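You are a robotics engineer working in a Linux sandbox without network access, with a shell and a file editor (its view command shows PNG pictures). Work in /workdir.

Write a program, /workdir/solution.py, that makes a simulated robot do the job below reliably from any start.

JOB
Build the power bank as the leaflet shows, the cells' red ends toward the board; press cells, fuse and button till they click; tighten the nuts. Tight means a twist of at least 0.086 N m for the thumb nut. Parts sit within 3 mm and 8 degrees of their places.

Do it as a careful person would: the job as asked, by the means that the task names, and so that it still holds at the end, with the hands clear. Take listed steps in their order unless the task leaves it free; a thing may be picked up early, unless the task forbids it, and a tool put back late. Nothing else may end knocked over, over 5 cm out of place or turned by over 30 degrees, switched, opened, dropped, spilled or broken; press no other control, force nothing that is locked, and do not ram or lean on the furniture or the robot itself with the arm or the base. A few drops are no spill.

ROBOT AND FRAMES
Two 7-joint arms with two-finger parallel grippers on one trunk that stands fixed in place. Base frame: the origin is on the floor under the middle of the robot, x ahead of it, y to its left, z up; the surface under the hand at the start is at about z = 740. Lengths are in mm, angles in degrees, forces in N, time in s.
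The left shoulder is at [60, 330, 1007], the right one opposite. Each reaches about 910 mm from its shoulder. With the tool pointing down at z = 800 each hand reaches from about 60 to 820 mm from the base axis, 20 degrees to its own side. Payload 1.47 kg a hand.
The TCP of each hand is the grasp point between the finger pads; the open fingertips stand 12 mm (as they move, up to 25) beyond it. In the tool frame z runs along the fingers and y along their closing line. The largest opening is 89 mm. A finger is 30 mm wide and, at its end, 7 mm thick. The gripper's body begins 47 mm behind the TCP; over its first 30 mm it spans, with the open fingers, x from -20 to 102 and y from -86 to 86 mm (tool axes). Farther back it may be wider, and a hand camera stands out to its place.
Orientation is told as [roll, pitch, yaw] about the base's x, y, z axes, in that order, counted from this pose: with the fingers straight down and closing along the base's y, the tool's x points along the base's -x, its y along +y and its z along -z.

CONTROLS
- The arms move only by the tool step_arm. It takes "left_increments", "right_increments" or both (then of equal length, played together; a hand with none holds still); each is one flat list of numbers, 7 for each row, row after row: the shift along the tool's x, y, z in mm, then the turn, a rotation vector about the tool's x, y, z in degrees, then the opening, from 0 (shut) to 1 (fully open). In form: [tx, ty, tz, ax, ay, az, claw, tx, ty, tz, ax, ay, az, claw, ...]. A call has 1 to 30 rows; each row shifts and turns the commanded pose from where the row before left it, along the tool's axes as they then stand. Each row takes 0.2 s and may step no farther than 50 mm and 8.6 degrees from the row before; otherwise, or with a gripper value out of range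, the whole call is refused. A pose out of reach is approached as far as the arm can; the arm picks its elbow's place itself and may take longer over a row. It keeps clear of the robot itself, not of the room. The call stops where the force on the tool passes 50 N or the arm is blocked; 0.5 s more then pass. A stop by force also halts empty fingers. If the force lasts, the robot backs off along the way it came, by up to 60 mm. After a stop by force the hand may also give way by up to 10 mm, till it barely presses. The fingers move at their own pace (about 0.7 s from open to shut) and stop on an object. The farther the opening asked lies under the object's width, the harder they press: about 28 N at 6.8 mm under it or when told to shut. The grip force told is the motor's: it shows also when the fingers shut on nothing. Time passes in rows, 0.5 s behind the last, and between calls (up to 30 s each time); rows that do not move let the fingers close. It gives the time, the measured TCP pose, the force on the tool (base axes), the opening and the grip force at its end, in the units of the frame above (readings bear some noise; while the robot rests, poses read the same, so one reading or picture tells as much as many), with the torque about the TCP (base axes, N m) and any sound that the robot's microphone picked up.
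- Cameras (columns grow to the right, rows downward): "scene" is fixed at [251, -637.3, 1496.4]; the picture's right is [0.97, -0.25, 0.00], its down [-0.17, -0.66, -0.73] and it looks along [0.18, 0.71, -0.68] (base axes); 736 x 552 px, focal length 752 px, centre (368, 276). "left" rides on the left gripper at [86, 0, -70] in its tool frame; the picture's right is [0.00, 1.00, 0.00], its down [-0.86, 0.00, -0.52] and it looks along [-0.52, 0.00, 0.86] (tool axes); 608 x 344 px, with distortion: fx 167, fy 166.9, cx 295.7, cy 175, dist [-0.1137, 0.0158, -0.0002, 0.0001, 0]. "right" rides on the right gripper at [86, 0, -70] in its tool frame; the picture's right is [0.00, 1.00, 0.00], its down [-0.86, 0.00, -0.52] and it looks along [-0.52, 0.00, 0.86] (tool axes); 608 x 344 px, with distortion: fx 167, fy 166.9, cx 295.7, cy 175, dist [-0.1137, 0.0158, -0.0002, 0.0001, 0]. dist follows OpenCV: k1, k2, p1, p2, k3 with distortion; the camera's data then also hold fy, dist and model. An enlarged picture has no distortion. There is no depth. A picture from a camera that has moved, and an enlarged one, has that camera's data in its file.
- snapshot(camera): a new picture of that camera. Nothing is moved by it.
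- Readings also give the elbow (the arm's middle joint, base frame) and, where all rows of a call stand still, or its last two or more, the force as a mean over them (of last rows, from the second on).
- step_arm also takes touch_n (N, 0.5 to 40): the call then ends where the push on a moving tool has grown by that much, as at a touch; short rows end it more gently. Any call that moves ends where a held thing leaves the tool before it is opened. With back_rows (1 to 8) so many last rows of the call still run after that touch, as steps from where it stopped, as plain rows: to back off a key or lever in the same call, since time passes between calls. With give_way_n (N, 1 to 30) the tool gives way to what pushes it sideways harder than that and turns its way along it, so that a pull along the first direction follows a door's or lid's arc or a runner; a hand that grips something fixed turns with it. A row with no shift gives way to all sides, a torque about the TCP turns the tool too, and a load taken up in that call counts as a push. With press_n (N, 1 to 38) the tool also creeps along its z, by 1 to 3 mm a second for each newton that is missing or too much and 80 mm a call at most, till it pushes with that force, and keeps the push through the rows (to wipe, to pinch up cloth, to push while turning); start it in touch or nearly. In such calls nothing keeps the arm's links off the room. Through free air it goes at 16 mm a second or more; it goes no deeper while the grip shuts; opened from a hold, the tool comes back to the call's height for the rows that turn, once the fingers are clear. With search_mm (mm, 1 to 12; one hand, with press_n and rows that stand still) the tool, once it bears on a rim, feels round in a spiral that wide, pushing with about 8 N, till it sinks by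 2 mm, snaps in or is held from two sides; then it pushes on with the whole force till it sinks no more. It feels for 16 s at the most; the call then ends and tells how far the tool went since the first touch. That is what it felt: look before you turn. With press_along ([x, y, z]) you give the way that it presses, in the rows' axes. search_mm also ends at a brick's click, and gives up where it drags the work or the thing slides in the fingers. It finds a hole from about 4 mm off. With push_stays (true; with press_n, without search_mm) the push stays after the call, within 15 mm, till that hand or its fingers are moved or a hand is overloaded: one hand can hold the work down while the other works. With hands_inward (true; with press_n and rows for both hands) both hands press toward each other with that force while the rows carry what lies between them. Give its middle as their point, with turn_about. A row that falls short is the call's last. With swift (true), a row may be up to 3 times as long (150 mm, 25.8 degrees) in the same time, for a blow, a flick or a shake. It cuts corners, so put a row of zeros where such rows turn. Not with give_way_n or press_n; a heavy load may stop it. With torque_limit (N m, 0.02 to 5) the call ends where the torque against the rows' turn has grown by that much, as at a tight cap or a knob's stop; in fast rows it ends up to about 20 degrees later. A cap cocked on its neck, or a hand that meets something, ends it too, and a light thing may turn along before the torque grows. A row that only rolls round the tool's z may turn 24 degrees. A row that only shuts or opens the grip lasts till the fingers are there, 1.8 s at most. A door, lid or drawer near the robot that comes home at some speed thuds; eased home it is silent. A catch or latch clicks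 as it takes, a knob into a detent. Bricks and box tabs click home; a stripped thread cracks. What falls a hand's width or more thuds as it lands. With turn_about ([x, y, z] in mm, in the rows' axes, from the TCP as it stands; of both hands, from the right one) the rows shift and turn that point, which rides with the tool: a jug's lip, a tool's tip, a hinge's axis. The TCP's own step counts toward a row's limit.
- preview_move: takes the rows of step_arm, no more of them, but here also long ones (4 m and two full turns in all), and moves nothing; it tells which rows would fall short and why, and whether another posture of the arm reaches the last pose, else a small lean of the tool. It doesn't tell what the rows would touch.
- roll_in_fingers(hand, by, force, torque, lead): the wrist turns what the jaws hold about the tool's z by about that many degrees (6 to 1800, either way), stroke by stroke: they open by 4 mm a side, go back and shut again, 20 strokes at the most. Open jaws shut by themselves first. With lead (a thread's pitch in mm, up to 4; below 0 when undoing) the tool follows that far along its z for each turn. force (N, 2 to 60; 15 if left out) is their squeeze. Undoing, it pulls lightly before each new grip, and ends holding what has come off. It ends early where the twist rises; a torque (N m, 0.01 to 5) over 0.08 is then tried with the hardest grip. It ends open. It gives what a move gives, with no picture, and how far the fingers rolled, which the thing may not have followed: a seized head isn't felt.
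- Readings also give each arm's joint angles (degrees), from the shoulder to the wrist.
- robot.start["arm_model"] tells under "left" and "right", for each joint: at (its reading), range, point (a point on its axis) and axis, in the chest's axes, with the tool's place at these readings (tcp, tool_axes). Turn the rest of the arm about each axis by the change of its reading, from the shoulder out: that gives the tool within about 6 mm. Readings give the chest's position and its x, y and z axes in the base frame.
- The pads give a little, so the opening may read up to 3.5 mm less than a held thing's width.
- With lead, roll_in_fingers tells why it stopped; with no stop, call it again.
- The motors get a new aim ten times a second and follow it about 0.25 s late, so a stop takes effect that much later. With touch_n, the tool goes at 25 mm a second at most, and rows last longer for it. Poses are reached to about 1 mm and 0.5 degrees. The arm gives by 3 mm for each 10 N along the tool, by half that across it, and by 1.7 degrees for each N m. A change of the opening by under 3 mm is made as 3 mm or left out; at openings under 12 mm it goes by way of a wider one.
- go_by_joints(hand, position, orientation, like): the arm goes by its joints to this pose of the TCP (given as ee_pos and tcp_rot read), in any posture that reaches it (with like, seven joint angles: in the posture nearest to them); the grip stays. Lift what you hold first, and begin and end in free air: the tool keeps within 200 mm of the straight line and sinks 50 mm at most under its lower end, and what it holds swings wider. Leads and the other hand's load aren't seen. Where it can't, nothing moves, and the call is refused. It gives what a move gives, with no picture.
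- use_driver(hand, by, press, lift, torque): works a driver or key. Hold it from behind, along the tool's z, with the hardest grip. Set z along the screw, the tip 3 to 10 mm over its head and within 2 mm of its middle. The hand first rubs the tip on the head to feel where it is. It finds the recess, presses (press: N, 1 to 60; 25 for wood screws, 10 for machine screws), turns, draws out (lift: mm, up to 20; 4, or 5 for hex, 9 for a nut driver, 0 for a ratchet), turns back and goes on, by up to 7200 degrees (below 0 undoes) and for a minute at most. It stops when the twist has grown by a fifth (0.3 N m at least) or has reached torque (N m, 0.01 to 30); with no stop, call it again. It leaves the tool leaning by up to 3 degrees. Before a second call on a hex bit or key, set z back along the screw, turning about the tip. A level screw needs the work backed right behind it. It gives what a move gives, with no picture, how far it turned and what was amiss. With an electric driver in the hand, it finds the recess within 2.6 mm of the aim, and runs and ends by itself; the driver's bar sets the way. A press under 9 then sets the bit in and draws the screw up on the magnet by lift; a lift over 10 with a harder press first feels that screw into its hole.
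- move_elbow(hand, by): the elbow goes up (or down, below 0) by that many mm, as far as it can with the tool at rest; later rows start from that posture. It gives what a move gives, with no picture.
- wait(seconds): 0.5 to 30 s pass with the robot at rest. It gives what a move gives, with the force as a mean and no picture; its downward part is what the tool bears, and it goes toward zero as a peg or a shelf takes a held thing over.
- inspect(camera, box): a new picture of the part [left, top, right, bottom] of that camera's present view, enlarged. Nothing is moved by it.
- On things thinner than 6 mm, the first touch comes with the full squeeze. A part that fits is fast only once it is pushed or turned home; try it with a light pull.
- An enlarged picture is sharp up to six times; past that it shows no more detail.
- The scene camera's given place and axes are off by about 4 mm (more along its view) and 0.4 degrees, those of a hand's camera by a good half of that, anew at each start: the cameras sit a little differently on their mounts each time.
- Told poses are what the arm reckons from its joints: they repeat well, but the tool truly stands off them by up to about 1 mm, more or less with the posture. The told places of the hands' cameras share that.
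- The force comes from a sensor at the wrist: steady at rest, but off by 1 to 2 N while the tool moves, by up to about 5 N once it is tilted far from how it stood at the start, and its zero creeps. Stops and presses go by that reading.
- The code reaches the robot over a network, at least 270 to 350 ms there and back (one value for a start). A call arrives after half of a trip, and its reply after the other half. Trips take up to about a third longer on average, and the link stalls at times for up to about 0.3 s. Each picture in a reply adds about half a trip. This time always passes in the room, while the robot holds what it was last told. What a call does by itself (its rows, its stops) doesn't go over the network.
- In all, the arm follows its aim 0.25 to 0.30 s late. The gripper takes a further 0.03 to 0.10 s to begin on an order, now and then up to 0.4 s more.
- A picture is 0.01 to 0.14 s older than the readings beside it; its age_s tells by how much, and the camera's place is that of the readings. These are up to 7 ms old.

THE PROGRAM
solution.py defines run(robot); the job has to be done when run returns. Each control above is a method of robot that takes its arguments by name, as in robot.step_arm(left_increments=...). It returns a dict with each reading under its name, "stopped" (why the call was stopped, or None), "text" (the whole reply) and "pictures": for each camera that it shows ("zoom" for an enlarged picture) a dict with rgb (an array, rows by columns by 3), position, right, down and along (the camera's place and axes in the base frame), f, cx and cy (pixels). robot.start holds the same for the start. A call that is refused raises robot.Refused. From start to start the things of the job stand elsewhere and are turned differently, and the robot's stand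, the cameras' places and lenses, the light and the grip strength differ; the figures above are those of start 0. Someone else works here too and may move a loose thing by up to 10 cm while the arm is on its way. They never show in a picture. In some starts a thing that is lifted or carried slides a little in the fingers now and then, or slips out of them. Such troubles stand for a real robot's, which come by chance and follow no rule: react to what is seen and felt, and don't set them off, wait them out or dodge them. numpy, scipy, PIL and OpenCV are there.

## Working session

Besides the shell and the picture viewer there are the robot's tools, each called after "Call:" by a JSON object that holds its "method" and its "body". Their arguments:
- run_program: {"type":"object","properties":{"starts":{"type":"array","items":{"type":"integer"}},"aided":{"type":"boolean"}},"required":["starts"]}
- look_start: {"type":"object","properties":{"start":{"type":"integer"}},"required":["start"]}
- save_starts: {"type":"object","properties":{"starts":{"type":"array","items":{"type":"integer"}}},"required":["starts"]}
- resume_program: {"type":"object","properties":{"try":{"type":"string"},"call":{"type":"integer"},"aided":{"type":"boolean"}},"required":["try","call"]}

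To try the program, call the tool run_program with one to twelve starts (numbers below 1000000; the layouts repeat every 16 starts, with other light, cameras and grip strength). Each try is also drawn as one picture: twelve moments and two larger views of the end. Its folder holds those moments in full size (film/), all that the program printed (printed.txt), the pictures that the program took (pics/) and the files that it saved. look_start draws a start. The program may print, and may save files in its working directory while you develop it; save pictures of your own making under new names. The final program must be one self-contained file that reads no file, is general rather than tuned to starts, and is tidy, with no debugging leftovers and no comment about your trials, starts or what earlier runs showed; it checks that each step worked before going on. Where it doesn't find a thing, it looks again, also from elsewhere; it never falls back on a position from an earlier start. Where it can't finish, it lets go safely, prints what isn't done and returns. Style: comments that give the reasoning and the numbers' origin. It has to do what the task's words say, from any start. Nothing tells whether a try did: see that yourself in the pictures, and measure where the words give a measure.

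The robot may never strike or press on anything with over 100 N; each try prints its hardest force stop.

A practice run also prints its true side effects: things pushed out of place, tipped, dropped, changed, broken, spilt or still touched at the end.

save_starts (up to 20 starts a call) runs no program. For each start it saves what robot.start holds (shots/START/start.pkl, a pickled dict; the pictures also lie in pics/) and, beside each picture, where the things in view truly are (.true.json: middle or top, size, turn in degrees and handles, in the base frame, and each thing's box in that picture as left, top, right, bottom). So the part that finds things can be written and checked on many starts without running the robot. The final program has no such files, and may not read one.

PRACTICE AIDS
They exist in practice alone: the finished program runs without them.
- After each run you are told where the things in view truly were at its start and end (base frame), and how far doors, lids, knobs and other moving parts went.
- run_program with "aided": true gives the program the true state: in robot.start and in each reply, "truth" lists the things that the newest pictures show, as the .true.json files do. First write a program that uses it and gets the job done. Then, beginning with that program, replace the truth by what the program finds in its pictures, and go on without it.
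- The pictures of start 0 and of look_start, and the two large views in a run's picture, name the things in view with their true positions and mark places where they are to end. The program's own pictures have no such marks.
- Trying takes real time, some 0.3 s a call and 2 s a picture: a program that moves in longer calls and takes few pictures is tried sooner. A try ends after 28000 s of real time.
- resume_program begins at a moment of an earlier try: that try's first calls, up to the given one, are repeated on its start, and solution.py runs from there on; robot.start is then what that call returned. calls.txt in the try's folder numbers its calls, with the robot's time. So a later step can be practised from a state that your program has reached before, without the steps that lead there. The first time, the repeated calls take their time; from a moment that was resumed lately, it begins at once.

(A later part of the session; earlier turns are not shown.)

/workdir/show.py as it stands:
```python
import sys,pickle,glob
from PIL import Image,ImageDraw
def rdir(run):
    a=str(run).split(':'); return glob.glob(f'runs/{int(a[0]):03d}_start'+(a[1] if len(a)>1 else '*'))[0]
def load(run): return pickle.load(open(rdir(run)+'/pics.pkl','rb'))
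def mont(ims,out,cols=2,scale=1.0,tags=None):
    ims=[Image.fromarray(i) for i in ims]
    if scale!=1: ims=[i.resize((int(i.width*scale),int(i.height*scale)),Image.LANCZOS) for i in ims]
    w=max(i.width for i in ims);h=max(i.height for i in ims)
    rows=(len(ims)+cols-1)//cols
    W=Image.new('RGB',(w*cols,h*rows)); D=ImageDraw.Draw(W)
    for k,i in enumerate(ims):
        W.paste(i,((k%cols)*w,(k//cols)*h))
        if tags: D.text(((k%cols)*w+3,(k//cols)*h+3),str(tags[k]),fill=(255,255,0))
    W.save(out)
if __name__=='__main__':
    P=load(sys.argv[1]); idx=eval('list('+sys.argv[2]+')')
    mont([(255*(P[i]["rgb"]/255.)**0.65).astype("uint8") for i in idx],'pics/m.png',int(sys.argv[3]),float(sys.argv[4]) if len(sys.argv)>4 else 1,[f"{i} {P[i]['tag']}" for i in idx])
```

Call:
{"method": "run_program", "body": {"starts": [32,33,34,36,37,38,39,42]}}

```text
start 32: the program ran to its end; ended at 2840 s after 600 calls; force stops 0; side effects: none; picture: runs/029_start32/film.png
truly, at the start (base frame, mm): contact plate middle [278.0, 135.0, 755.0], turned -90.0 degrees; contact plate middle [278.0, 95.0, 755.0], turned -90.0 degrees; contact plate middle [278.0, 55.0, 755.0], turned -90.0 degrees; cell clamp middle [468.0, 178.0, 744.0], turned 154.0 degrees; cell clamp middle [499.0, -167.0, 744.0], turned 146.0 degrees; circuit board middle [386.0, -135.0, 750.0], turned -142.0 degrees; clear cover middle [523.0, 55.0, 756.0], turned -90.0 degrees; blue cell middle [610.0, 182.0, 749.0], turned -16.0 degrees; blue cell middle [385.0, 272.0, 754.0], turned 108.0 degrees; blue cell middle [224.0, 212.0, 749.0], turned 52.0 degrees; blue cell middle [308.0, 184.0, 749.0], turned -11.0 degrees; orange fuse middle [493.0, -107.0, 743.0],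 turned -41.0 degrees; red button cap middle [345.0, 64.0, 747.0], turned 132.0 degrees; thumb nut middle [320.0, -108.0, 745.0], turned 75.0 degrees; thumb nut middle [264.0, -138.0, 745.0], turned -120.0 degrees; thumb nut middle [262.0, -61.0, 745.0], turned -178.0 degrees
truly, at the end (base frame, mm): contact plate middle [408.0, 79.0, 762.0], turned -90.0 degrees; contact plate middle [407.0, 149.0, 762.0], turned -90.0 degrees; contact plate middle [408.0, 9.0, 762.0], turned -90.0 degrees; cell clamp middle [408.0, 44.0, 772.0], turned 90.0 degrees; cell clamp middle [407.0, 113.0, 772.0], turned -89.0 degrees; circuit board middle [408.0, -20.0, 764.0], turned -90.0 degrees; clear cover middle [408.0, 55.0, 779.0], turned -90.0 degrees; blue cell middle [397.0, 44.0, 759.0], turned -90.0 degrees; blue cell middle [419.0, 114.0, 759.0], turned -90.0 degrees; blue cell middle [396.0, 114.0, 759.0], turned -90.0 degrees; blue cell middle [419.0, 44.0, 759.0], turned -90.0 degrees; orange fuse middle [425.0, -20.0, 766.0], turned -90.0 degrees; red button cap middle [408.0, -20.0, 776.0], turned 114.0 degrees; thumb nut middle [389.0, -49.0, 787.0], turned 60.0 degrees; thumb nut middle [387.0, 159.0, 787.0], turned 158.0 degrees; thumb nut middle [427.0, 159.0, 787.0], turned 41.0 degrees
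thumb nut: it did not come tight
thumb nut: it is no longer where it was
thumb nut: it did not come tight
thumb nut: it did not come tight
thumb nut: it did not come tight
thumb nut: it did not come tight
Stopped: dev: too many setbacks.
Not done: thumb nut.

start 33: the program ran to its end; ended at 731 s after 372 calls; force stops 0; side effects: none; picture: runs/029_start33/film.png
truly, at the start (base frame, mm): contact plate middle [428.0, -15.0, 755.0], turned -90.0 degrees; contact plate middle [428.0, -55.0, 755.0], turned -90.0 degrees; contact plate middle [428.0, -95.0, 755.0], turned -90.0 degrees; cell clamp middle [468.0, -259.0, 744.0], turned 123.0 degrees; cell clamp middle [355.0, -194.0, 744.0], turned 7.0 degrees; circuit board middle [747.0, -258.0, 750.0], turned 26.0 degrees; clear cover middle [673.0, -95.0, 756.0], turned -90.0 degrees; blue cell middle [693.0, 92.0, 749.0], turned 99.0 degrees; blue cell middle [490.0, -55.0, 749.0], turned 80.0 degrees; blue cell middle [530.0, 53.0, 751.0], turned -154.0 degrees; blue cell middle [384.0, 110.0, 749.0], turned -78.0 degrees; orange fuse middle [630.0, -92.0, 743.0], turned 87.0 degrees; red button cap middle [550.0, -305.0, 746.0], turned -113.0 degrees; thumb nut middle [649.0, -225.0, 745.0], turned 90.0 degrees; thumb nut middle [620.0, -340.0, 745.0], turned -78.0 degrees; thumb nut middle [355.0, 0.0, 745.0], turned -25.0 degrees
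truly, at the end (base frame, mm): contact plate middle [557.0, -141.0, 762.0], turned -90.0 degrees; contact plate middle [557.0, -1.0, 762.0], turned -90.0 degrees; contact plate middle [558.0, -71.0, 762.0], turned -89.0 degrees; cell clamp middle [557.0, -105.0, 772.0], turned 90.0 degrees; cell clamp middle [557.0, -36.0, 772.0], turned 90.0 degrees; circuit board middle [558.0, -169.0, 764.0], turned -90.0 degrees; clear cover middle [673.0, -95.0, 756.0], turned -90.0 degrees; blue cell middle [546.0, -36.0, 759.0], turned -90.0 degrees; blue cell middle [569.0, -106.0, 759.0], turned -90.0 degrees; blue cell middle [569.0, -36.0, 759.0], turned -90.0 degrees; blue cell middle [546.0, -106.0, 759.0], turned -90.0 degrees; orange fuse middle [571.0, -171.0, 773.0], turned -89.0 degrees; red button cap middle [550.0, -305.0, 746.0], turned -113.0 degrees; thumb nut middle [649.0, -225.0, 745.0], turned 90.0 degrees; thumb nut middle [620.0, -340.0, 745.0], turned -78.0 degrees; thumb nut middle [355.0, 0.0, 745.0], turned -25.0 degrees
cell: it is no longer where it was
fuse: the right arm fell short
Stopped: no fuse was found.
Not done: fuse, button cap, cover, thumb nut, thumb nut, thumb nut, thumb nut.

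start 34: the program ran to its end; ended at 626 s after 321 calls; force stops 0; side effects: none; picture: runs/029_start34/film.png
truly, at the start (base frame, mm): contact plate middle [378.0, 85.0, 755.0], turned -90.0 degrees; contact plate middle [378.0, 45.0, 755.0], turned -90.0 degrees; contact plate middle [378.0, 5.0, 755.0], turned -90.0 degrees; cell clamp middle [538.0, -150.0, 744.0], turned -114.0 degrees; cell clamp middle [368.0, -191.0, 744.0], turned 167.0 degrees; circuit board middle [397.0, -118.0, 750.0], turned -30.0 degrees; clear cover middle [623.0, 5.0, 756.0], turned -90.0 degrees; blue cell middle [417.0, 144.0, 749.0], turned 33.0 degrees; blue cell middle [338.0, 211.0, 749.0], turned 18.0 degrees; blue cell middle [309.0, 95.0, 749.0], turned -108.0 degrees; blue cell middle [559.0, 205.0, 754.0], turned -90.0 degrees; orange fuse middle [325.0, -124.0, 743.0], turned 0.0 degrees; red button cap middle [608.0, -229.0, 746.0], turned -78.0 degrees; thumb nut middle [326.0, -221.0, 745.0], turned -25.0 degrees; thumb nut middle [515.0, -213.0, 745.0], turned -137.0 degrees; thumb nut middle [465.0, -243.0, 745.0], turned 91.0 degrees
truly, at the end (base frame, mm): contact plate middle [509.0, -40.0, 762.0], turned -90.0 degrees; contact plate middle [509.0, 100.0, 762.0], turned -90.0 degrees; contact plate middle [509.0, 30.0, 762.0], turned -90.0 degrees; cell clamp middle [508.0, -5.0, 772.0], turned -90.0 degrees; cell clamp middle [509.0, 60.0, 772.0], turned 56.0 degrees; circuit board middle [397.0, -118.0, 750.0], turned -30.0 degrees; clear cover middle [623.0, 5.0, 756.0], turned -90.0 degrees; blue cell middle [497.0, 65.0, 759.0], turned -90.0 degrees; blue cell middle [497.0, -5.0, 759.0], turned -90.0 degrees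; blue cell middle [520.0, -5.0, 759.0], turned -90.0 degrees; blue cell middle [520.0, 65.0, 759.0], turned -90.0 degrees; orange fuse middle [325.0, -124.0, 743.0], turned 0.0 degrees; red button cap middle [608.0, -229.0, 746.0], turned -78.0 degrees; thumb nut middle [326.0, -221.0, 745.0], turned -25.0 degrees; thumb nut middle [515.0, -213.0, 745.0], turned -137.0 degrees; thumb nut middle [465.0, -243.0, 745.0], turned 91.0 degrees
cell: it did not click
cell clamp: it slipped out of the fingers
cell clamp: it slipped out of the fingers
cell clamp: the fingers met something on the way down
cell clamp: it is no longer where it was
cell clamp: it is no longer where it was
Stopped: dev: too many setbacks.
Not done: cell clamp, circuit board, fuse, button cap, cover, thumb nut, thumb nut, thumb nut, thumb nut.

start 36: the program ran to its end; ended at 1729 s after 595 calls; force stops 0; side effects: none; picture: runs/029_start36/film.png
truly, at the start (base frame, mm): contact plate middle [278.0, 35.0, 755.0], turned -90.0 degrees; contact plate middle [278.0, -5.0, 755.0], turned -90.0 degrees; contact plate middle [278.0, -45.0, 755.0], turned -90.0 degrees; cell clamp middle [423.0, -217.0, 744.0], turned 65.0 degrees; cell clamp middle [262.0, -150.0, 744.0], turned -5.0 degrees; circuit board middle [612.0, -193.0, 750.0], turned 39.0 degrees; clear cover middle [523.0, -45.0, 756.0], turned -90.0 degrees; blue cell middle [251.0, 93.0, 749.0], turned 178.0 degrees; blue cell middle [247.0, -236.0, 749.0], turned 27.0 degrees; blue cell middle [413.0, 155.0, 754.0], turned -90.0 degrees; blue cell middle [526.0, 130.0, 749.0], turned -51.0 degrees; orange fuse middle [387.0, -269.0, 743.0], turned 38.0 degrees; red button cap middle [463.0, -77.0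, 746.0], turned -58.0 degrees; thumb nut middle [315.0, -225.0, 745.0], turned 150.0 degrees; thumb nut middle [540.0, -168.0, 745.0], turned 121.0 degrees; thumb nut middle [615.0, -131.0, 745.0], turned -92.0 degrees
truly, at the end (base frame, mm): contact plate middle [407.0, -21.0, 762.0], turned -90.0 degrees; contact plate middle [407.0, 49.0, 762.0], turned -90.0 degrees; contact plate middle [407.0, -90.0, 762.0], turned -90.0 degrees; cell clamp middle [407.0, -55.0, 772.0], turned 90.0 degrees; cell clamp middle [408.0, 14.0, 772.0], turned 90.0 degrees; circuit board middle [407.0, -119.0, 764.0], turned -90.0 degrees; clear cover middle [407.0, -45.0, 779.0], turned -90.0 degrees; blue cell middle [396.0, -56.0, 759.0], turned -90.0 degrees; blue cell middle [396.0, 14.0, 759.0], turned -90.0 degrees; blue cell middle [419.0, 14.0, 759.0], turned -90.0 degrees; blue cell middle [419.0, -56.0, 759.0], turned -90.0 degrees; orange fuse middle [424.0, -120.0, 767.0], turned -90.0 degrees; red button cap middle [407.0, -119.0, 776.0], turned 60.0 degrees; thumb nut middle [427.0, -149.0, 787.0], turned 150.0 degrees; thumb nut middle [388.0, 59.0, 787.0], turned 102.0 degrees; thumb nut middle [388.0, -149.0, 787.0], turned -139.0 degrees
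cell: it slipped out of the fingers
cell: it slipped out of the fingers
cell: it slipped out of the fingers
cell: the fingers met something on the way down
The power bank is built.

start 37: the program ran to its end; ended at 1099 s after 546 calls; force stops 0; side effects: none; picture: runs/029_start37/film.png
truly, at the start (base frame, mm): contact plate middle [278.0, 135.0, 755.0], turned -90.0 degrees; contact plate middle [278.0, 95.0, 755.0], turned -90.0 degrees; contact plate middle [278.0, 55.0, 755.0], turned -90.0 degrees; cell clamp middle [588.0, 70.0, 744.0], turned 172.0 degrees; cell clamp middle [622.0, -13.0, 744.0], turned 92.0 degrees; circuit board middle [334.0, -156.0, 750.0], turned 110.0 degrees; clear cover middle [523.0, 55.0, 756.0], turned -90.0 degrees; blue cell middle [571.0, 230.0, 749.0], turned -60.0 degrees; blue cell middle [365.0, 255.0, 754.0], turned -90.0 degrees; blue cell middle [413.0, 255.0, 754.0], turned -90.0 degrees; blue cell middle [242.0, 238.0, 749.0], turned -84.0 degrees; orange fuse middle [540.0, -175.0, 743.0], turned 12.0 degrees; red button cap middle [295.0, -29.0, 746.0], turned -42.0 degrees; thumb nut middle [318.0, -80.0, 745.0], turned -86.0 degrees; thumb nut middle [472.0, -1.0, 745.0], turned 137.0 degrees; thumb nut middle [338.0, 121.0, 745.0], turned 88.0 degrees
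truly, at the end (base frame, mm): contact plate middle [407.0, 9.0, 762.0], turned -90.0 degrees; contact plate middle [408.0, 79.0, 762.0], turned -90.0 degrees; contact plate middle [408.0, 149.0, 762.0], turned -90.0 degrees; cell clamp middle [408.0, 114.0, 772.0], turned -90.0 degrees; cell clamp middle [408.0, 44.0, 772.0], turned -90.0 degrees; circuit board middle [407.0, -20.0, 764.0], turned -90.0 degrees; clear cover middle [407.0, 54.0, 779.0], turned -90.0 degrees; blue cell middle [397.0, 44.0, 759.0], turned -90.0 degrees; blue cell middle [397.0, 114.0, 759.0], turned -90.0 degrees; blue cell middle [419.0, 114.0, 759.0], turned -91.0 degrees; blue cell middle [419.0, 44.0, 759.0], turned -90.0 degrees; orange fuse middle [424.0, -21.0, 767.0], turned -90.0 degrees; red button cap middle [407.0, -20.0, 776.0], turned -45.0 degrees; thumb nut middle [390.0, -41.0, 789.0], turned -165.0 degrees; thumb nut middle [501.0, -71.0, 745.0], turned 114.0 degrees; thumb nut middle [338.0, 121.0, 745.0], turned 88.0 degrees
thumb nut: it did not come tight
thumb nut: the fingers met something on the way down
thumb nut: the fingers met something on the way down
thumb nut: the fingers met something on the way down
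thumb nut: it would not go into its seat
thumb nut: it would not go into its seat
Stopped: dev: too many setbacks.
Not done: thumb nut, thumb nut, thumb nut, thumb nut.

start 38: the program ran to its end; ended at 724 s after 360 calls; force stops 0; side effects: none; picture: runs/029_start38/film.png
truly, at the start (base frame, mm): contact plate middle [428.0, 85.0, 755.0], turned -90.0 degrees; contact plate middle [428.0, 45.0, 755.0], turned -90.0 degrees; contact plate middle [428.0, 5.0, 755.0], turned -90.0 degrees; cell clamp middle [488.0, 122.0, 744.0], turned -116.0 degrees; cell clamp middle [460.0, -66.0, 744.0], turned -110.0 degrees; circuit board middle [487.0, -201.0, 750.0], turned -157.0 degrees; clear cover middle [673.0, 5.0, 756.0], turned -90.0 degrees; blue cell middle [368.0, 137.0, 749.0], turned 86.0 degrees; blue cell middle [488.0, 20.0, 749.0], turned 60.0 degrees; blue cell middle [720.0, 165.0, 749.0], turned 19.0 degrees; blue cell middle [692.0, 222.0, 749.0], turned -156.0 degrees; orange fuse middle [736.0, -58.0, 743.0], turned 154.0 degrees; red button cap middle [696.0, -142.0, 746.0], turned 16.0 degrees; thumb nut middle [663.0, -198.0, 745.0], turned 171.0 degrees; thumb nut middle [555.0, -176.0, 745.0], turned -76.0 degrees; thumb nut middle [619.0, 120.0, 745.0], turned 19.0 degrees
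truly, at the end (base frame, mm): contact plate middle [558.0, -40.0, 762.0], turned -90.0 degrees; contact plate middle [557.0, 100.0, 762.0], turned -90.0 degrees; contact plate middle [558.0, 30.0, 762.0], turned -90.0 degrees; cell clamp middle [557.0, 65.0, 772.0], turned -90.0 degrees; cell clamp middle [557.0, -5.0, 772.0], turned -90.0 degrees; circuit board middle [558.0, -69.0, 764.0], turned -90.0 degrees; clear cover middle [673.0, 5.0, 756.0], turned -90.0 degrees; blue cell middle [547.0, 65.0, 759.0], turned -90.0 degrees; blue cell middle [569.0, 65.0, 759.0], turned -90.0 degrees; blue cell middle [547.0, -5.0, 759.0], turned -90.0 degrees; blue cell middle [569.0, -5.0, 759.0], turned -90.0 degrees; orange fuse middle [772.0, -64.0, 743.0], turned 155.0 degrees; red button cap middle [696.0, -142.0, 746.0], turned 16.0 degrees; thumb nut middle [663.0, -198.0, 745.0], turned 171.0 degrees; thumb nut middle [555.0, -176.0, 745.0], turned -76.0 degrees; thumb nut middle [619.0, 120.0, 745.0], turned 19.0 degrees
fuse: the fingers did not close on it as they should
fuse: the right arm stopped: stopped in row 1 (right hand): the held thing left the tool; the commanded pose is now the measured one
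fuse: the fingers did not close on it as they should
fuse: the fingers did not close on it as they should
fuse: the fingers did not close on it as they should
fuse: the fingers did not close on it as they should
Stopped: dev: too many setbacks.
Not done: fuse, button cap, cover, thumb nut, thumb nut, thumb nut, thumb nut.

start 39: the program ran to its end; ended at 909 s after 458 calls; force stops 0; side effects: none; picture: runs/029_start39/film.png
truly, at the start (base frame, mm): contact plate middle [428.0, 85.0, 755.0], turned -90.0 degrees; contact plate middle [428.0, 45.0, 755.0], turned -90.0 degrees; contact plate middle [428.0, 5.0, 755.0], turned -90.0 degrees; cell clamp middle [390.0, 218.0, 744.0], turned 28.0 degrees; cell clamp middle [499.0, -90.0, 744.0], turned -163.0 degrees; circuit board middle [468.0, -216.0, 750.0], turned -65.0 degrees; clear cover middle [673.0, 5.0, 756.0], turned -90.0 degrees; blue cell middle [394.0, 145.0, 749.0], turned -58.0 degrees; blue cell middle [710.0, 165.0, 749.0], turned 127.0 degrees; blue cell middle [482.0, 103.0, 749.0], turned -97.0 degrees; blue cell middle [615.0, -48.0, 749.0], turned 101.0 degrees; orange fuse middle [411.0, -208.0, 743.0], turned -6.0 degrees; red button cap middle [364.0, 57.0, 746.0], turned 10.0 degrees; thumb nut middle [529.0, -236.0, 745.0], turned 119.0 degrees; thumb nut middle [397.0, -66.0, 745.0], turned -114.0 degrees; thumb nut middle [391.0, -132.0, 745.0], turned -65.0 degrees
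truly, at the end (base frame, mm): contact plate middle [557.0, -41.0, 762.0], turned -90.0 degrees; contact plate middle [558.0, 29.0, 762.0], turned -90.0 degrees; contact plate middle [558.0, 99.0, 762.0], turned -90.0 degrees; cell clamp middle [557.0, -6.0, 772.0], turned 90.0 degrees; cell clamp middle [559.0, 63.0, 772.0], turned -91.0 degrees; circuit board middle [558.0, -70.0, 764.0], turned -90.0 degrees; clear cover middle [673.0, 5.0, 756.0], turned -90.0 degrees; blue cell middle [547.0, 64.0, 759.0], turned -90.0 degrees; blue cell middle [569.0, -6.0, 759.0], turned -90.0 degrees; blue cell middle [547.0, -6.0, 759.0], turned -90.0 degrees; blue cell middle [569.0, 64.0, 759.0], turned -90.0 degrees; orange fuse middle [574.0, -71.0, 767.0], turned -92.0 degrees; red button cap middle [364.0, 57.0, 746.0], turned 10.0 degrees; thumb nut middle [529.0, -236.0, 745.0], turned 119.0 degrees; thumb nut middle [397.0, -66.0, 745.0], turned -114.0 degrees; thumb nut middle [391.0, -132.0, 745.0], turned -65.0 degrees
fuse: the left arm fell short
Stopped: no fuse was found.
Not done: fuse, button cap, cover, thumb nut, thumb nut, thumb nut, thumb nut.

start 42: the program ran to its end; ended at 310 s after 149 calls; force stops 0; side effects: none; picture: runs/029_start42/film.png
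truly, at the start (base frame, mm): contact plate middle [378.0, 85.0, 755.0], turned -90.0 degrees; contact plate middle [378.0, 45.0, 755.0], turned -90.0 degrees; contact plate middle [378.0, 5.0, 755.0], turned -90.0 degrees; cell clamp middle [610.0, -180.0, 744.0], turned 91.0 degrees; cell clamp middle [439.0, 131.0, 744.0], turned 9.0 degrees; circuit board middle [484.0, -192.0, 750.0], turned -79.0 degrees; clear cover middle [623.0, 5.0, 756.0], turned -90.0 degrees; blue cell middle [330.0, -44.0, 749.0], turned -34.0 degrees; blue cell middle [698.0, -22.0, 749.0], turned -101.0 degrees; blue cell middle [343.0, 198.0, 749.0], turned -119.0 degrees; blue cell middle [595.0, 240.0, 752.0], turned -173.0 degrees; orange fuse middle [705.0, -182.0, 743.0], turned -66.0 degrees; red button cap middle [549.0, -162.0, 746.0], turned 143.0 degrees; thumb nut middle [306.0, 73.0, 745.0], turned -45.0 degrees; thumb nut middle [357.0, -126.0, 745.0], turned 171.0 degrees; thumb nut middle [590.0, -146.0, 745.0], turned 36.0 degrees
truly, at the end (base frame, mm): contact plate middle [508.0, -40.0, 762.0], turned -90.0 degrees; contact plate middle [508.0, 30.0, 762.0], turned -90.0 degrees; contact plate middle [508.0, 100.0, 762.0], turned -90.0 degrees; cell clamp middle [610.0, -180.0, 744.0], turned 91.0 degrees; cell clamp middle [439.0, 131.0, 744.0], turned 9.0 degrees; circuit board middle [484.0, -192.0, 750.0], turned -79.0 degrees; clear cover middle [623.0, 5.0, 756.0], turned -90.0 degrees; blue cell middle [330.0, -44.0, 749.0], turned -34.0 degrees; blue cell middle [712.0, -98.0, 749.0], turned -99.0 degrees; blue cell middle [497.0, -5.0, 759.0], turned -90.0 degrees; blue cell middle [595.0, 240.0, 752.0], turned -173.0 degrees; orange fuse middle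 [705.0, -182.0, 743.0], turned -66.0 degrees; red button cap middle [549.0, -162.0, 746.0], turned 143.0 degrees; thumb nut middle [306.0, 73.0, 745.0], turned -45.0 degrees; thumb nut middle [357.0, -126.0, 745.0], turned 171.0 degrees; thumb nut middle [590.0, -146.0, 745.0], turned 36.0 degrees
cell: the fingers did not close on it as they should
cell: it is no longer where it was
cell: it is no longer where it was
cell: it is no longer where it was
cell: it is no longer where it was
cell: it is no longer where it was
Stopped: dev: too many setbacks.
Not done: cell, cell, cell, cell clamp, cell clamp, circuit board, fuse, button cap, cover, thumb nut, thumb nut, thumb nut, thumb nut.
```

```bash
cd /workdir && cat lg.sh dm.py; W=230 ./lg.sh 29:42 4 5 | head -120
```

```text
#!/bin/bash
# lg.sh run[:start] from_step to_step
d=$(python3 -c "from show import rdir; print(rdir('$1'))")
awk -v a="${2:--1}" -v b="${3:-99}" 'BEGIN{s=-1} /^==== step/{s=$3} s>=a && s<=b' $d/log.txt | grep -v "look left\|look right" | sed -E "s/ \| (left|right) joints allow[^|]*//; s/(left|right) joints allow[^|]*//; s/\{'touch_n': 3\}/T3/; s/, / /g" | cut -c1-${W:-230}
import sys,cv2,numpy as np
from show import mont,rdir
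d=rdir(sys.argv[1]); idx=eval('list('+sys.argv[2]+')')
mont([cv2.imread(f'{d}/d{i:03d}.jpg')[...,::-1] for i in idx],'pics/m.png',int(sys.argv[3]) if len(sys.argv)>3 else 3,float(sys.argv[4]) if len(sys.argv)>4 else .85)
==== step 4 cell call 117 t247.7 cpu 44
#118 t251.6 r 11  [611.4 -38.6 854.2] [-0.1 -0.3 -165.2] F [-0.1 -0.4 -0.2] w 88.8 J3 11 J7 17 
#120 t253.7 r 4  [661.7 -112.4 854.2] [-0.1 -0.3 -165.1] F [0.3 -0.2 -0.5] w 88.8 J3 10 J7 9 
  @ spot cell [ 696.57  -21.47  748.97    0.05    0.04 -100.13] 0.6 [d029]
  @ spot cell [ 696.57  -21.47  748.97    0.05    0.04 -100.13] 0.6 [d030]
  @ plan right shift 4.96 73.8 [696.14 -21.7  765.96] -10.14 [d031]
#122 t261.0 r 21  [694.5 -21.9 825.3] [0.7 -1.0 -9.8] F [-0.5 -0.5 -0.6] w 74.0 J3 33 J7 -133 
  @ measure [ 696.58  -21.53  749.06   -0.04   -0.03 -100.02] 0.27 [d032]
  @ last word [696.61 -21.57 749.06  -0.04  -0.03 -99.8 ] 
  @ plan right shift 4.97 73.8 [696.18 -21.77 766.06] -9.81 [d033]
#124 t263.6 r 1  [694.9 -21.5 821.1] [0.7 -1.0 -9.9] F [0.4 -0.5 -0.3] w 74.0 J3 32 J7 -133 
#125 t267.5 r 15 T3 [696.5 -21.9 765.2] [1.0 -1.5 -9.9] F [-0.3 -0.3 -0.2] w 74.0 J3 31 J7 -132 
#126 t269.1 r 1  [696.6 -22.1 765.1] [1.0 -1.5 -9.9] F [0.1 -0.3 -0.2] w 0.0 J3 31 J7 -132 
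#127 t270.8 r 1  [696.6 -22.0 765.3] [1.0 -1.5 -9.9] F [-0.2 -0.6 -0.3] w 74.0 J3 31 J7 -132 
  @ SETBACK the fingers did not close on it as they should 
#128 t272.3 r 3  [696.1 -21.5 824.3] [0.9 -1.4 -9.9] F [0.0 -0.1 -0.8] w 74.0 J3 32 J7 -133 
#129 t277.3 r 21  [613.7 -43.5 855.8] [0.2 -0.3 -165.1] F [-0.1 -0.6 -0.7] w 88.8 J3 11 J7 17 
#131 t279.7 r 4  [664.9 -118.4 854.9] [-0.1 0.0 -165.1] F [0.4 -0.6 -0.1] w 88.8 J3 9 J7 8 
  @ spot cell [711.34 -97.32 749.11   0.02   0.02 -98.19] 0.52 [d034]
  @ spot cell [711.34 -97.32 749.11   0.02   0.02 -98.19] 0.52 [d035]
  @ plan left shift 6.52 27.3 [708.34 -76.04 770.69] 81.08 [d036]
  @ SETBACK it is no longer where it was 
#133 t283.9 r 3  [636.6 -140.8 855.4] [0.0 0.1 -150.0] F [0.1 -0.4 -0.3] w 88.8 J3 12 J7 -7 
#135 t286.2 r 4  [711.7 -96.8 855.0] [0.0 0.1 -150.0] F [0.0 -0.3 -0.2] w 88.8 J3 11 J7 -6 
  @ spot cell [710.14 -97.2  748.93  -0.07  -0.06 -98.21] 0.43 [d037]
  @ spot cell [710.14 -97.2  748.93  -0.07  -0.06 -98.21] 0.43 [d038]
  @ plan left shift 13.76 27.3 [ 699.73 -118.21  771.55] 80.51 [d039]
  @ SETBACK it is no longer where it was 
#137 t289.9 r 4  [635.1 -140.6 855.3] [0.0 0.1 -150.1] F [0.5 -0.6 -0.2] w 88.8 J3 12 J7 -7 
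#139 t292.0 r 4  [710.7 -96.9 854.6] [0.0 0.0 -150.1] F [0.1 0.0 -0.8] w 88.8 J3 11 J7 -6 
  @ spot cell [710.28 -97.28 749.06  -0.03  -0.03 -98.39] 0.49 [d040]
  @ spot cell [710.28 -97.28 749.06  -0.03  -0.03 -98.39] 0.49 [d041]
  @ plan left shift 12.66 27.3 [707.43 -76.02 770.65] 80.9 [d042]
  @ SETBACK it is no longer where it was 
#141 t296.0 r 4  [635.7 -140.7 855.3] [0.0 0.0 -150.0] F [0.2 -0.1 -0.5] w 88.8 J3 12 J7 -7 
#143 t298.2 r 4  [710.2 -96.5 854.7] [0.0 -0.2 -150.0] F [0.1 -0.2 -0.5] w 88.8 J3 11 J7 -6 
  @ spot cell [710.35 -97.33 749.14  -0.06  -0.05 -98.28] 0.41 [d043]
  @ spot cell [710.35 -97.33 749.14  -0.06  -0.05 -98.28] 0.41 [d044]
  @ plan left shift 14.61 27.3 [ 699.89 -118.33  771.55] 80.44 [d045]
  @ SETBACK it is no longer where it was 
#145 t302.0 r 4  [636.0 -140.6 855.1] [0.0 0.0 -150.0] F [-0.1 -0.9 -0.1] w 88.8 J3 12 J7 -7 
#147 t304.1 r 4  [710.2 -97.2 854.5] [0.0 -0.2 -150.0] F [0.0 -0.2 -0.4] w 88.8 J3 11 J7 -6 
  @ spot cell [710.41 -97.26 749.34  -0.05  -0.04 -98.31] 0.48 [d046]
  @ spot cell [710.41 -97.26 749.34  -0.05  -0.04 -98.31] 0.48 [d047]
  @ plan left shift 12.49 27.3 [ 701.32 -110.59  771.36] 80.53 [d048]
  @ SETBACK it is no longer where it was 
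#149 t310.3 r 18  [301.3 -501.1 999.3] [0.0 0.3 145.5] F [-0.2 -0.1 -0.4] w 88.8 J3 -12 J7 6 
```

```bash
cd /workdir && python3 dm.py 29:42 '[29,30,31,32,34,35,36,37,39]' 3 .85
```

```text
(no output)
```

View /workdir/pics/m.png

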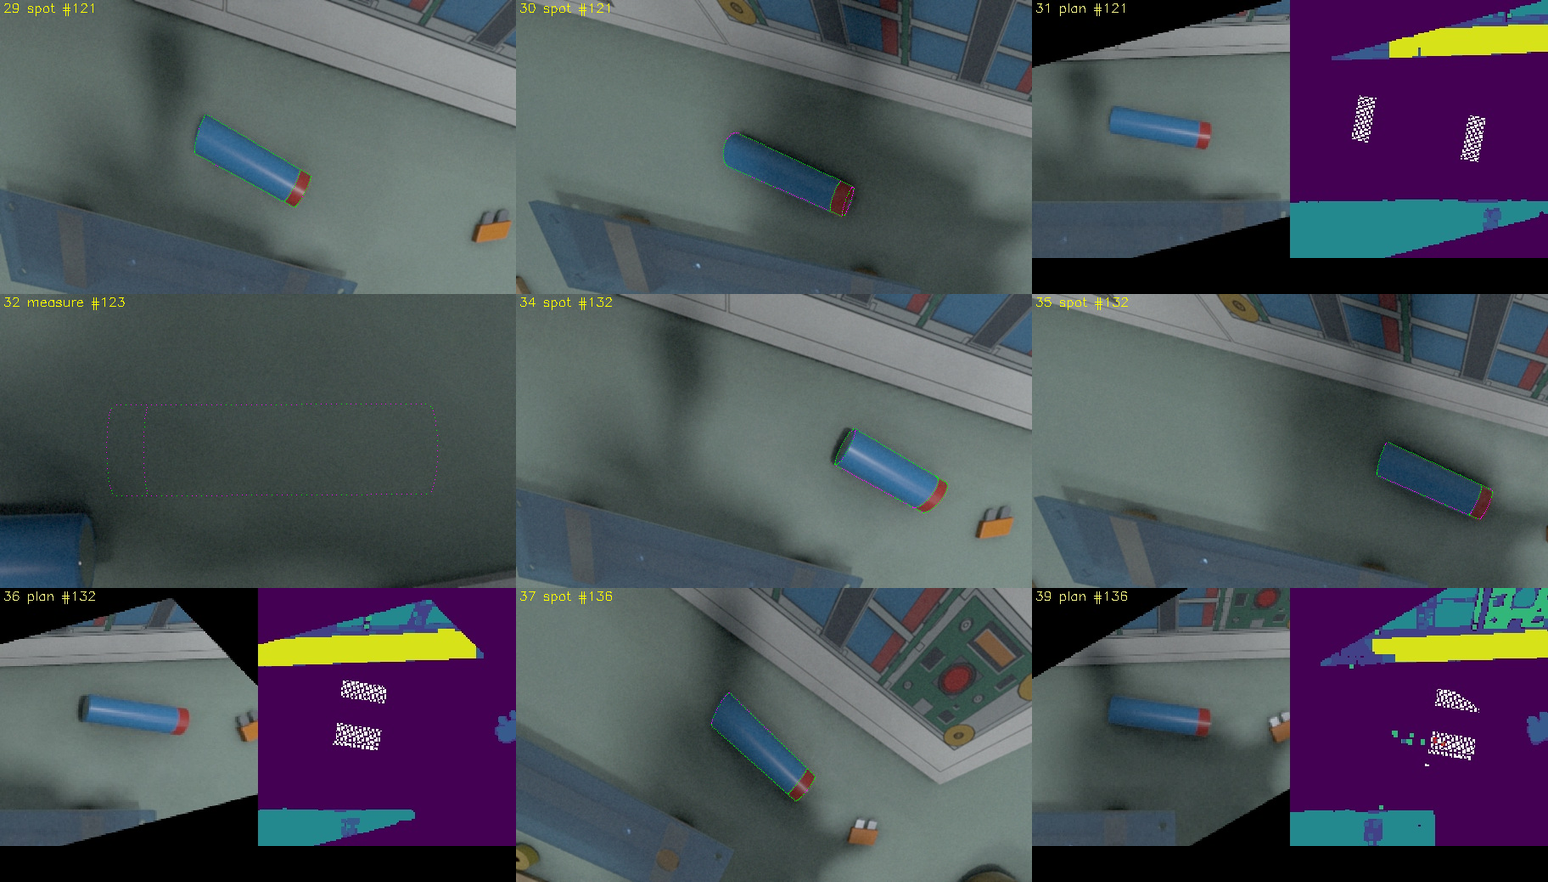

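```bash
cd /workdir && W=210 ./lg.sh 29:38 10 11 | head -90
```

```text
==== step 10 fuse call 294 t601.4 cpu 102
#295 t605.7 r 7  [674.8 -112.8 855.6] [0.1 -0.3 -135.1] F [-0.6 0.3 0.6] w 88.9 J3 7 J7 -22 
#297 t607.9 r 4  [637.0 -30.3 855.1] [0.0 0.0 -135.1] F [-0.3 0.5 -0.2] w 88.9 J3 8 J7 -14 
  @ spot fuse [736.3  -53.4  741.79  26.07 112.85 112.82] 0.69 [d095]
  @ spot fuse [736.3  -53.4  741.79  26.07 112.85 112.82] 0.69 [d096]
  @ plan right shift 4.98 28.0 [733.75 -54.44 767.39] -115.84 [d097]
#299 t612.1 r 5  [727.4 -57.4 825.0] [4.1 4.7 -116.0] F [-0.3 0.3 -0.3] w 27.5 J3 10 J7 -37 
  @ measure [736.07 -53.2  742.01  25.91 113.02 112.94] 0.68 [d098]
  @ last word [736.05 -53.16 742.03  25.87 113.06 112.97] 
  @ plan right shift 4.98 28.0 [733.51 -54.2  767.38] -115.57 [d099]
#301 t614.7 r 1  [729.0 -56.5 822.0] [4.2 4.7 -115.6] F [-0.5 0.5 0.7] w 27.5 J3 10 J7 -38 
#302 t618.6 r 15 T3 [733.4 -54.2 767.0] [4.2 4.7 -115.6] F [-0.6 0.7 0.4] w 27.5 J3 10 J7 -38 
#303 t620.1 r 1  [734.0 -54.0 769.1] [4.2 4.7 -115.6] F [-0.8 0.5 3.8] w 0.0 J3 10 J7 -38 
#304 t621.5 r 1  [734.2 -54.3 767.8] [4.3 4.7 -115.6] F [-0.2 0.1 2.4] w 27.9 J3 10 J7 -38 
  @ SETBACK the fingers did not close on it as they should 
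#305 t623.0 r 3  [733.2 -54.0 823.9] [4.2 4.7 -115.6] F [-0.9 0.2 -0.1] w 27.9 J3 10 J7 -38 
#306 t624.9 r 5  [675.7 -114.6 855.5] [0.3 0.1 -134.9] F [-0.1 0.8 0.3] w 88.9 J3 8 J7 -22 
#308 t627.3 r 4  [636.6 -33.1 855.1] [-0.1 -0.2 -134.8] F [-0.3 0.5 0.1] w 88.9 J3 9 J7 -14 
  @ spot fuse [739.8  -54.23 742.68  25.02 113.54 113.53] 0.64 [d100]
  @ spot fuse [739.8  -54.23 742.68  25.02 113.54 113.53] 0.64 [d101]
  @ plan right shift 5.04 28.0 [736.99 -55.37 767.61] -114.64 [d102]
#310 t631.1 r 5  [730.8 -58.3 825.0] [4.5 4.8 -114.9] F [-0.6 0.6 0.2] w 27.5 J3 11 J7 -38 
  @ measure [739.79 -54.01 741.84  25.01 113.61 113.56] 0.45 [d103]
  @ last word [739.75 -53.96 741.86  24.94 113.66 113.61] 
  @ plan right shift 5.05 28.0 [736.94 -55.1  767.61] -114.51 [d104]
#312 t633.7 r 1  [730.6 -57.2 821.0] [5.0 4.9 -114.4] F [-0.4 0.4 0.7] w 27.5 J3 11 J7 -39 
#313 t637.4 r 14 T3 [736.4 -54.8 767.5] [5.0 5.0 -114.4] F [-0.4 0.5 0.7] w 27.5 J3 10 J7 -39 
#314 t638.8 r 1  [737.3 -54.7 768.7] [4.8 5.1 -114.4] F [-1.0 0.2 2.8] w 0.0 J3 10 J7 -39 | stopped in row 1 (right hand): the held thing left the tool; the commanded pose is now the measured one
  @ SETBACK the right arm stopped: stopped in row 1 (right hand): the held thing left the tool; the commanded pose is now the measured one 
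#315 t640.2 r 3  [736.4 -54.5 823.4] [4.7 5.1 -114.3] F [-0.5 0.3 0.1] w 0.0 J3 11 J7 -39 
#316 t642.2 r 5  [679.2 -115.4 856.1] [0.0 0.3 -135.0] F [-0.5 0.4 0.4] w 88.9 J3 8 J7 -23 
#318 t644.5 r 4  [640.1 -33.6 855.1] [0.2 -0.1 -134.8] F [-0.8 0.3 0.1] w 88.9 J3 9 J7 -14 
  @ spot fuse [746.94 -54.71 741.47  28.38 111.24 111.25] 0.48 [d105]
  @ spot fuse [746.94 -54.71 741.47  28.38 111.24 111.25] 0.48 [d106]
  @ plan right shift 5.17 28.0 [743.58 -56.06 768.04] -118.33 [d107]
#320 t648.4 r 5  [736.4 -59.1 826.7] [5.3 6.4 -118.6] F [-1.0 0.7 0.7] w 27.5 J3 11 J7 -35 
  @ measure [746.81 -54.63 741.76  27.76 111.73 111.67] 0.46 [d108]
  @ last word [746.8  -54.62 741.77  27.69 111.78 111.71] 
  @ plan right shift 5.17 28.0 [743.44 -55.96 768.04] -117.52 [d109]
#322 t651.1 r 1  [736.2 -58.9 821.7] [5.2 6.3 -117.6] F [-0.7 0.2 0.3] w 27.5 J3 11 J7 -36 
#323 t655.0 r 15 T3 [743.2 -56.3 768.3] [5.2 6.3 -117.6] F [-0.4 0.2 0.7] w 27.5 J3 10 J7 -36 
#324 t656.5 r 1  [743.1 -56.0 768.8] [5.3 6.4 -117.6] F [-0.4 0.1 1.4] w 0.0 J3 10 J7 -36 
#325 t657.9 r 1  [743.0 -56.1 768.0] [5.3 6.3 -117.6] F [-0.6 0.6 0.8] w 27.9 J3 10 J7 -36 
  @ SETBACK the fingers did not close on it as they should 
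#326 t659.6 r 3  [743.5 -55.9 826.3] [5.3 6.4 -117.6] F [-0.7 0.3 0.6] w 27.9 J3 11 J7 -36 
#327 t661.5 r 5  [685.9 -115.5 854.8] [-0.1 0.0 -135.0] F [-0.6 0.2 0.0] w 88.9 J3 8 J7 -23 
#329 t663.8 r 4  [646.7 -33.6 854.8] [0.0 -0.1 -135.0] F [-0.4 0.5 0.1] w 88.9 J3 9 J7 -14 
  @ spot fuse [755.48 -58.28 741.95  24.09 114.15 114.13] 0.65 [d110]
  @ spot fuse [755.48 -58.28 741.95  24.09 114.15 114.13] 0.65 [d111]
  @ plan right shift 5.32 28.0 [751.53 -59.82 768.54] -113.43 [d112]
#331 t667.3 r 5  [742.9 -64.1 825.2] [6.8 6.5 -113.5] F [-0.4 0.6 0.3] w 28.4 J3 12 J7 -40 
  @ measure [755.5  -58.08 741.66  24.   114.24 114.18] 0.5 [d113]
  @ last word [755.48 -58.02 741.67  23.92 114.3  114.23] 
  @ plan right shift 5.33 28.0 [751.52 -59.56 768.55] -113.22 [d114]
#333 t669.8 r 1  [743.2 -62.9 821.5] [6.9 6.7 -112.9] F [-0.4 0.4 0.8] w 28.4 J3 12 J7 -40 
#334 t673.4 r 14 T3 [751.7 -59.2 768.3] [6.9 6.7 -113.4] F [-0.7 0.4 0.6] w 28.4 J3 11 J7 -40 
#335 t675.0 r 1  [751.8 -59.2 768.8] [7.0 6.7 -113.4] F [-0.8 0.5 1.3] w 0.0 J3 11 J7 -40 
#336 t676.2 r 1  [751.9 -59.4 768.2] [7.0 6.7 -113.4] F [-0.6 0.8 0.8] w 27.9 J3 11 J7 -40 
  @ SETBACK the fingers did not close on it as they should 
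#337 t677.9 r 3  [752.3 -59.4 826.2] [7.0 6.8 -113.4] F [-0.4 0.3 0.9] w 27.9 J3 11 J7 -40 
#338 t679.8 r 5  [694.2 -119.7 854.2] [-0.1 0.2 -134.9] F [-0.1 0.4 0.2] w 88.9 J3 9 J7 -24 
#340 t682.0 r 4  [655.8 -37.7 855.0] [0.0 0.2 -134.8] F [-0.1 0.1 0.7] w 88.9 J3 10 J7 -15 
  @ spot fuse [761.8  -60.14 742.07  23.71 114.41 114.39] 0.66 [d115]
  @ spot fuse [761.8  -60.14 742.07  23.71 114.41 114.39] 0.66 [d116]
  @ plan right shift 5.44 28.0 [757.39 -61.84 768.9 ] -112.9 [d117]
#342 t685.5 r 6  [746.8 -66.3 825.5] [7.5 7.4 -112.9] F [-0.3 0.6 0.6] w 28.4 J3 12 J7 -40 
  @ measure [761.62 -59.91 741.84  23.58 114.52 114.45] 0.46 [d118]
  @ last word [761.57 -59.84 741.85  23.49 114.58 114.5 ] 
  @ plan right shift 5.44 28.0 [757.17 -61.53 768.9 ] -112.66 [d119]
#344 t687.9 r 1  [747.5 -65.6 821.6] [7.9 7.4 -112.9] F [-0.7 0.2 0.4] w 28.4 J3 12 J7 -40 
#345 t691.5 r 14 T3 [757.2 -61.8 768.5] [7.9 7.4 -112.9] F [-0.5 0.5 0.9] w 28.4 J3 11 J7 -40 
#346 t692.8 r 1  [757.3 -61.9 768.8] [8.0 7.4 -112.4] F [-0.6 0.7 0.8] w 0.0 J3 11 J7 -41 
#347 t694.3 r 1  [757.3 -61.9 768.7] [8.0 7.4 -112.4] F [-0.5 0.6 0.7] w 27.9 J3 11 J7 -41 
  @ SETBACK the fingers did not close on it as they should 
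#348 t695.9 r 3  [757.7 -62.2 825.7] [8.0 7.5 -112.4] F [-0.6 0.5 0.9] w 27.9 J3 12 J7 -41 
#349 t698.0 r 6  [700.9 -120.8 854.7] [0.1 -0.1 -135.0] F [-0.2 0.5 0.5] w 88.9 J3 9 J7 -24 
#351 t700.4 r 4  [662.6 -39.9 855.0] [-0.4 -0.1 -135.1] F [-0.6 0.2 0.2] w 88.9 J3 10 J7 -16 
  @ spot fuse [769.38 -62.66 741.84  18.35 117.75 117.71] 0.72 [d120]
  @ spot fuse [769.38 -62.66 741.84  18.35 117.75 117.71] 0.72 [d121]
  @ plan right shift 6.01 26.5 [764.42 -64.52 769.12] -18.34 [d122]
#353 t706.5 r 18  [752.8 -68.4 827.4] [7.4 -9.3 -18.4] F [0.0 0.4 0.9] w 26.8 J3 27 J7 -130 
  @ measure [769.34 -62.62 741.48  18.24 117.73 117.75] 0.65 [d123]
  @ last word [769.29 -62.59 741.49  18.2  117.74 117.77] 
  @ plan right shift 6.01 26.5 [764.34 -64.45 769.11] -18.25 [d124]
#355 t708.7 r 1  [753.5 -67.6 824.3] [7.7 -9.5 -18.5] F [0.1 1.3 1.3] w 26.8 J3 27 J7 -130 
#356 t712.6 r 15 T3 [764.2 -64.5 769.2] [7.7 -9.5 -18.5] F [-0.5 0.5 0.9] w 26.8 J3 25 J7 -130 
#357 t714.1 r 1  [764.2 -64.6 769.4] [7.7 -9.5 -18.5] F [-0.5 0.5 1.1] w 0.0 J3 25 J7 -130 
#358 t715.6 r 1  [764.2 -64.6 769.4] [7.7 -9.5 -18.5] F [-0.5 0.6 0.7] w 26.8 J3 25 J7 -130 
  @ SETBACK the fingers did not close on it as they should 
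#359 t717.2 r 3  [764.0 -64.4 826.2] [7.7 -9.5 -18.5] F [-0.7 0.5 0.8] w 26.8 J3 26 J7 -131 
```

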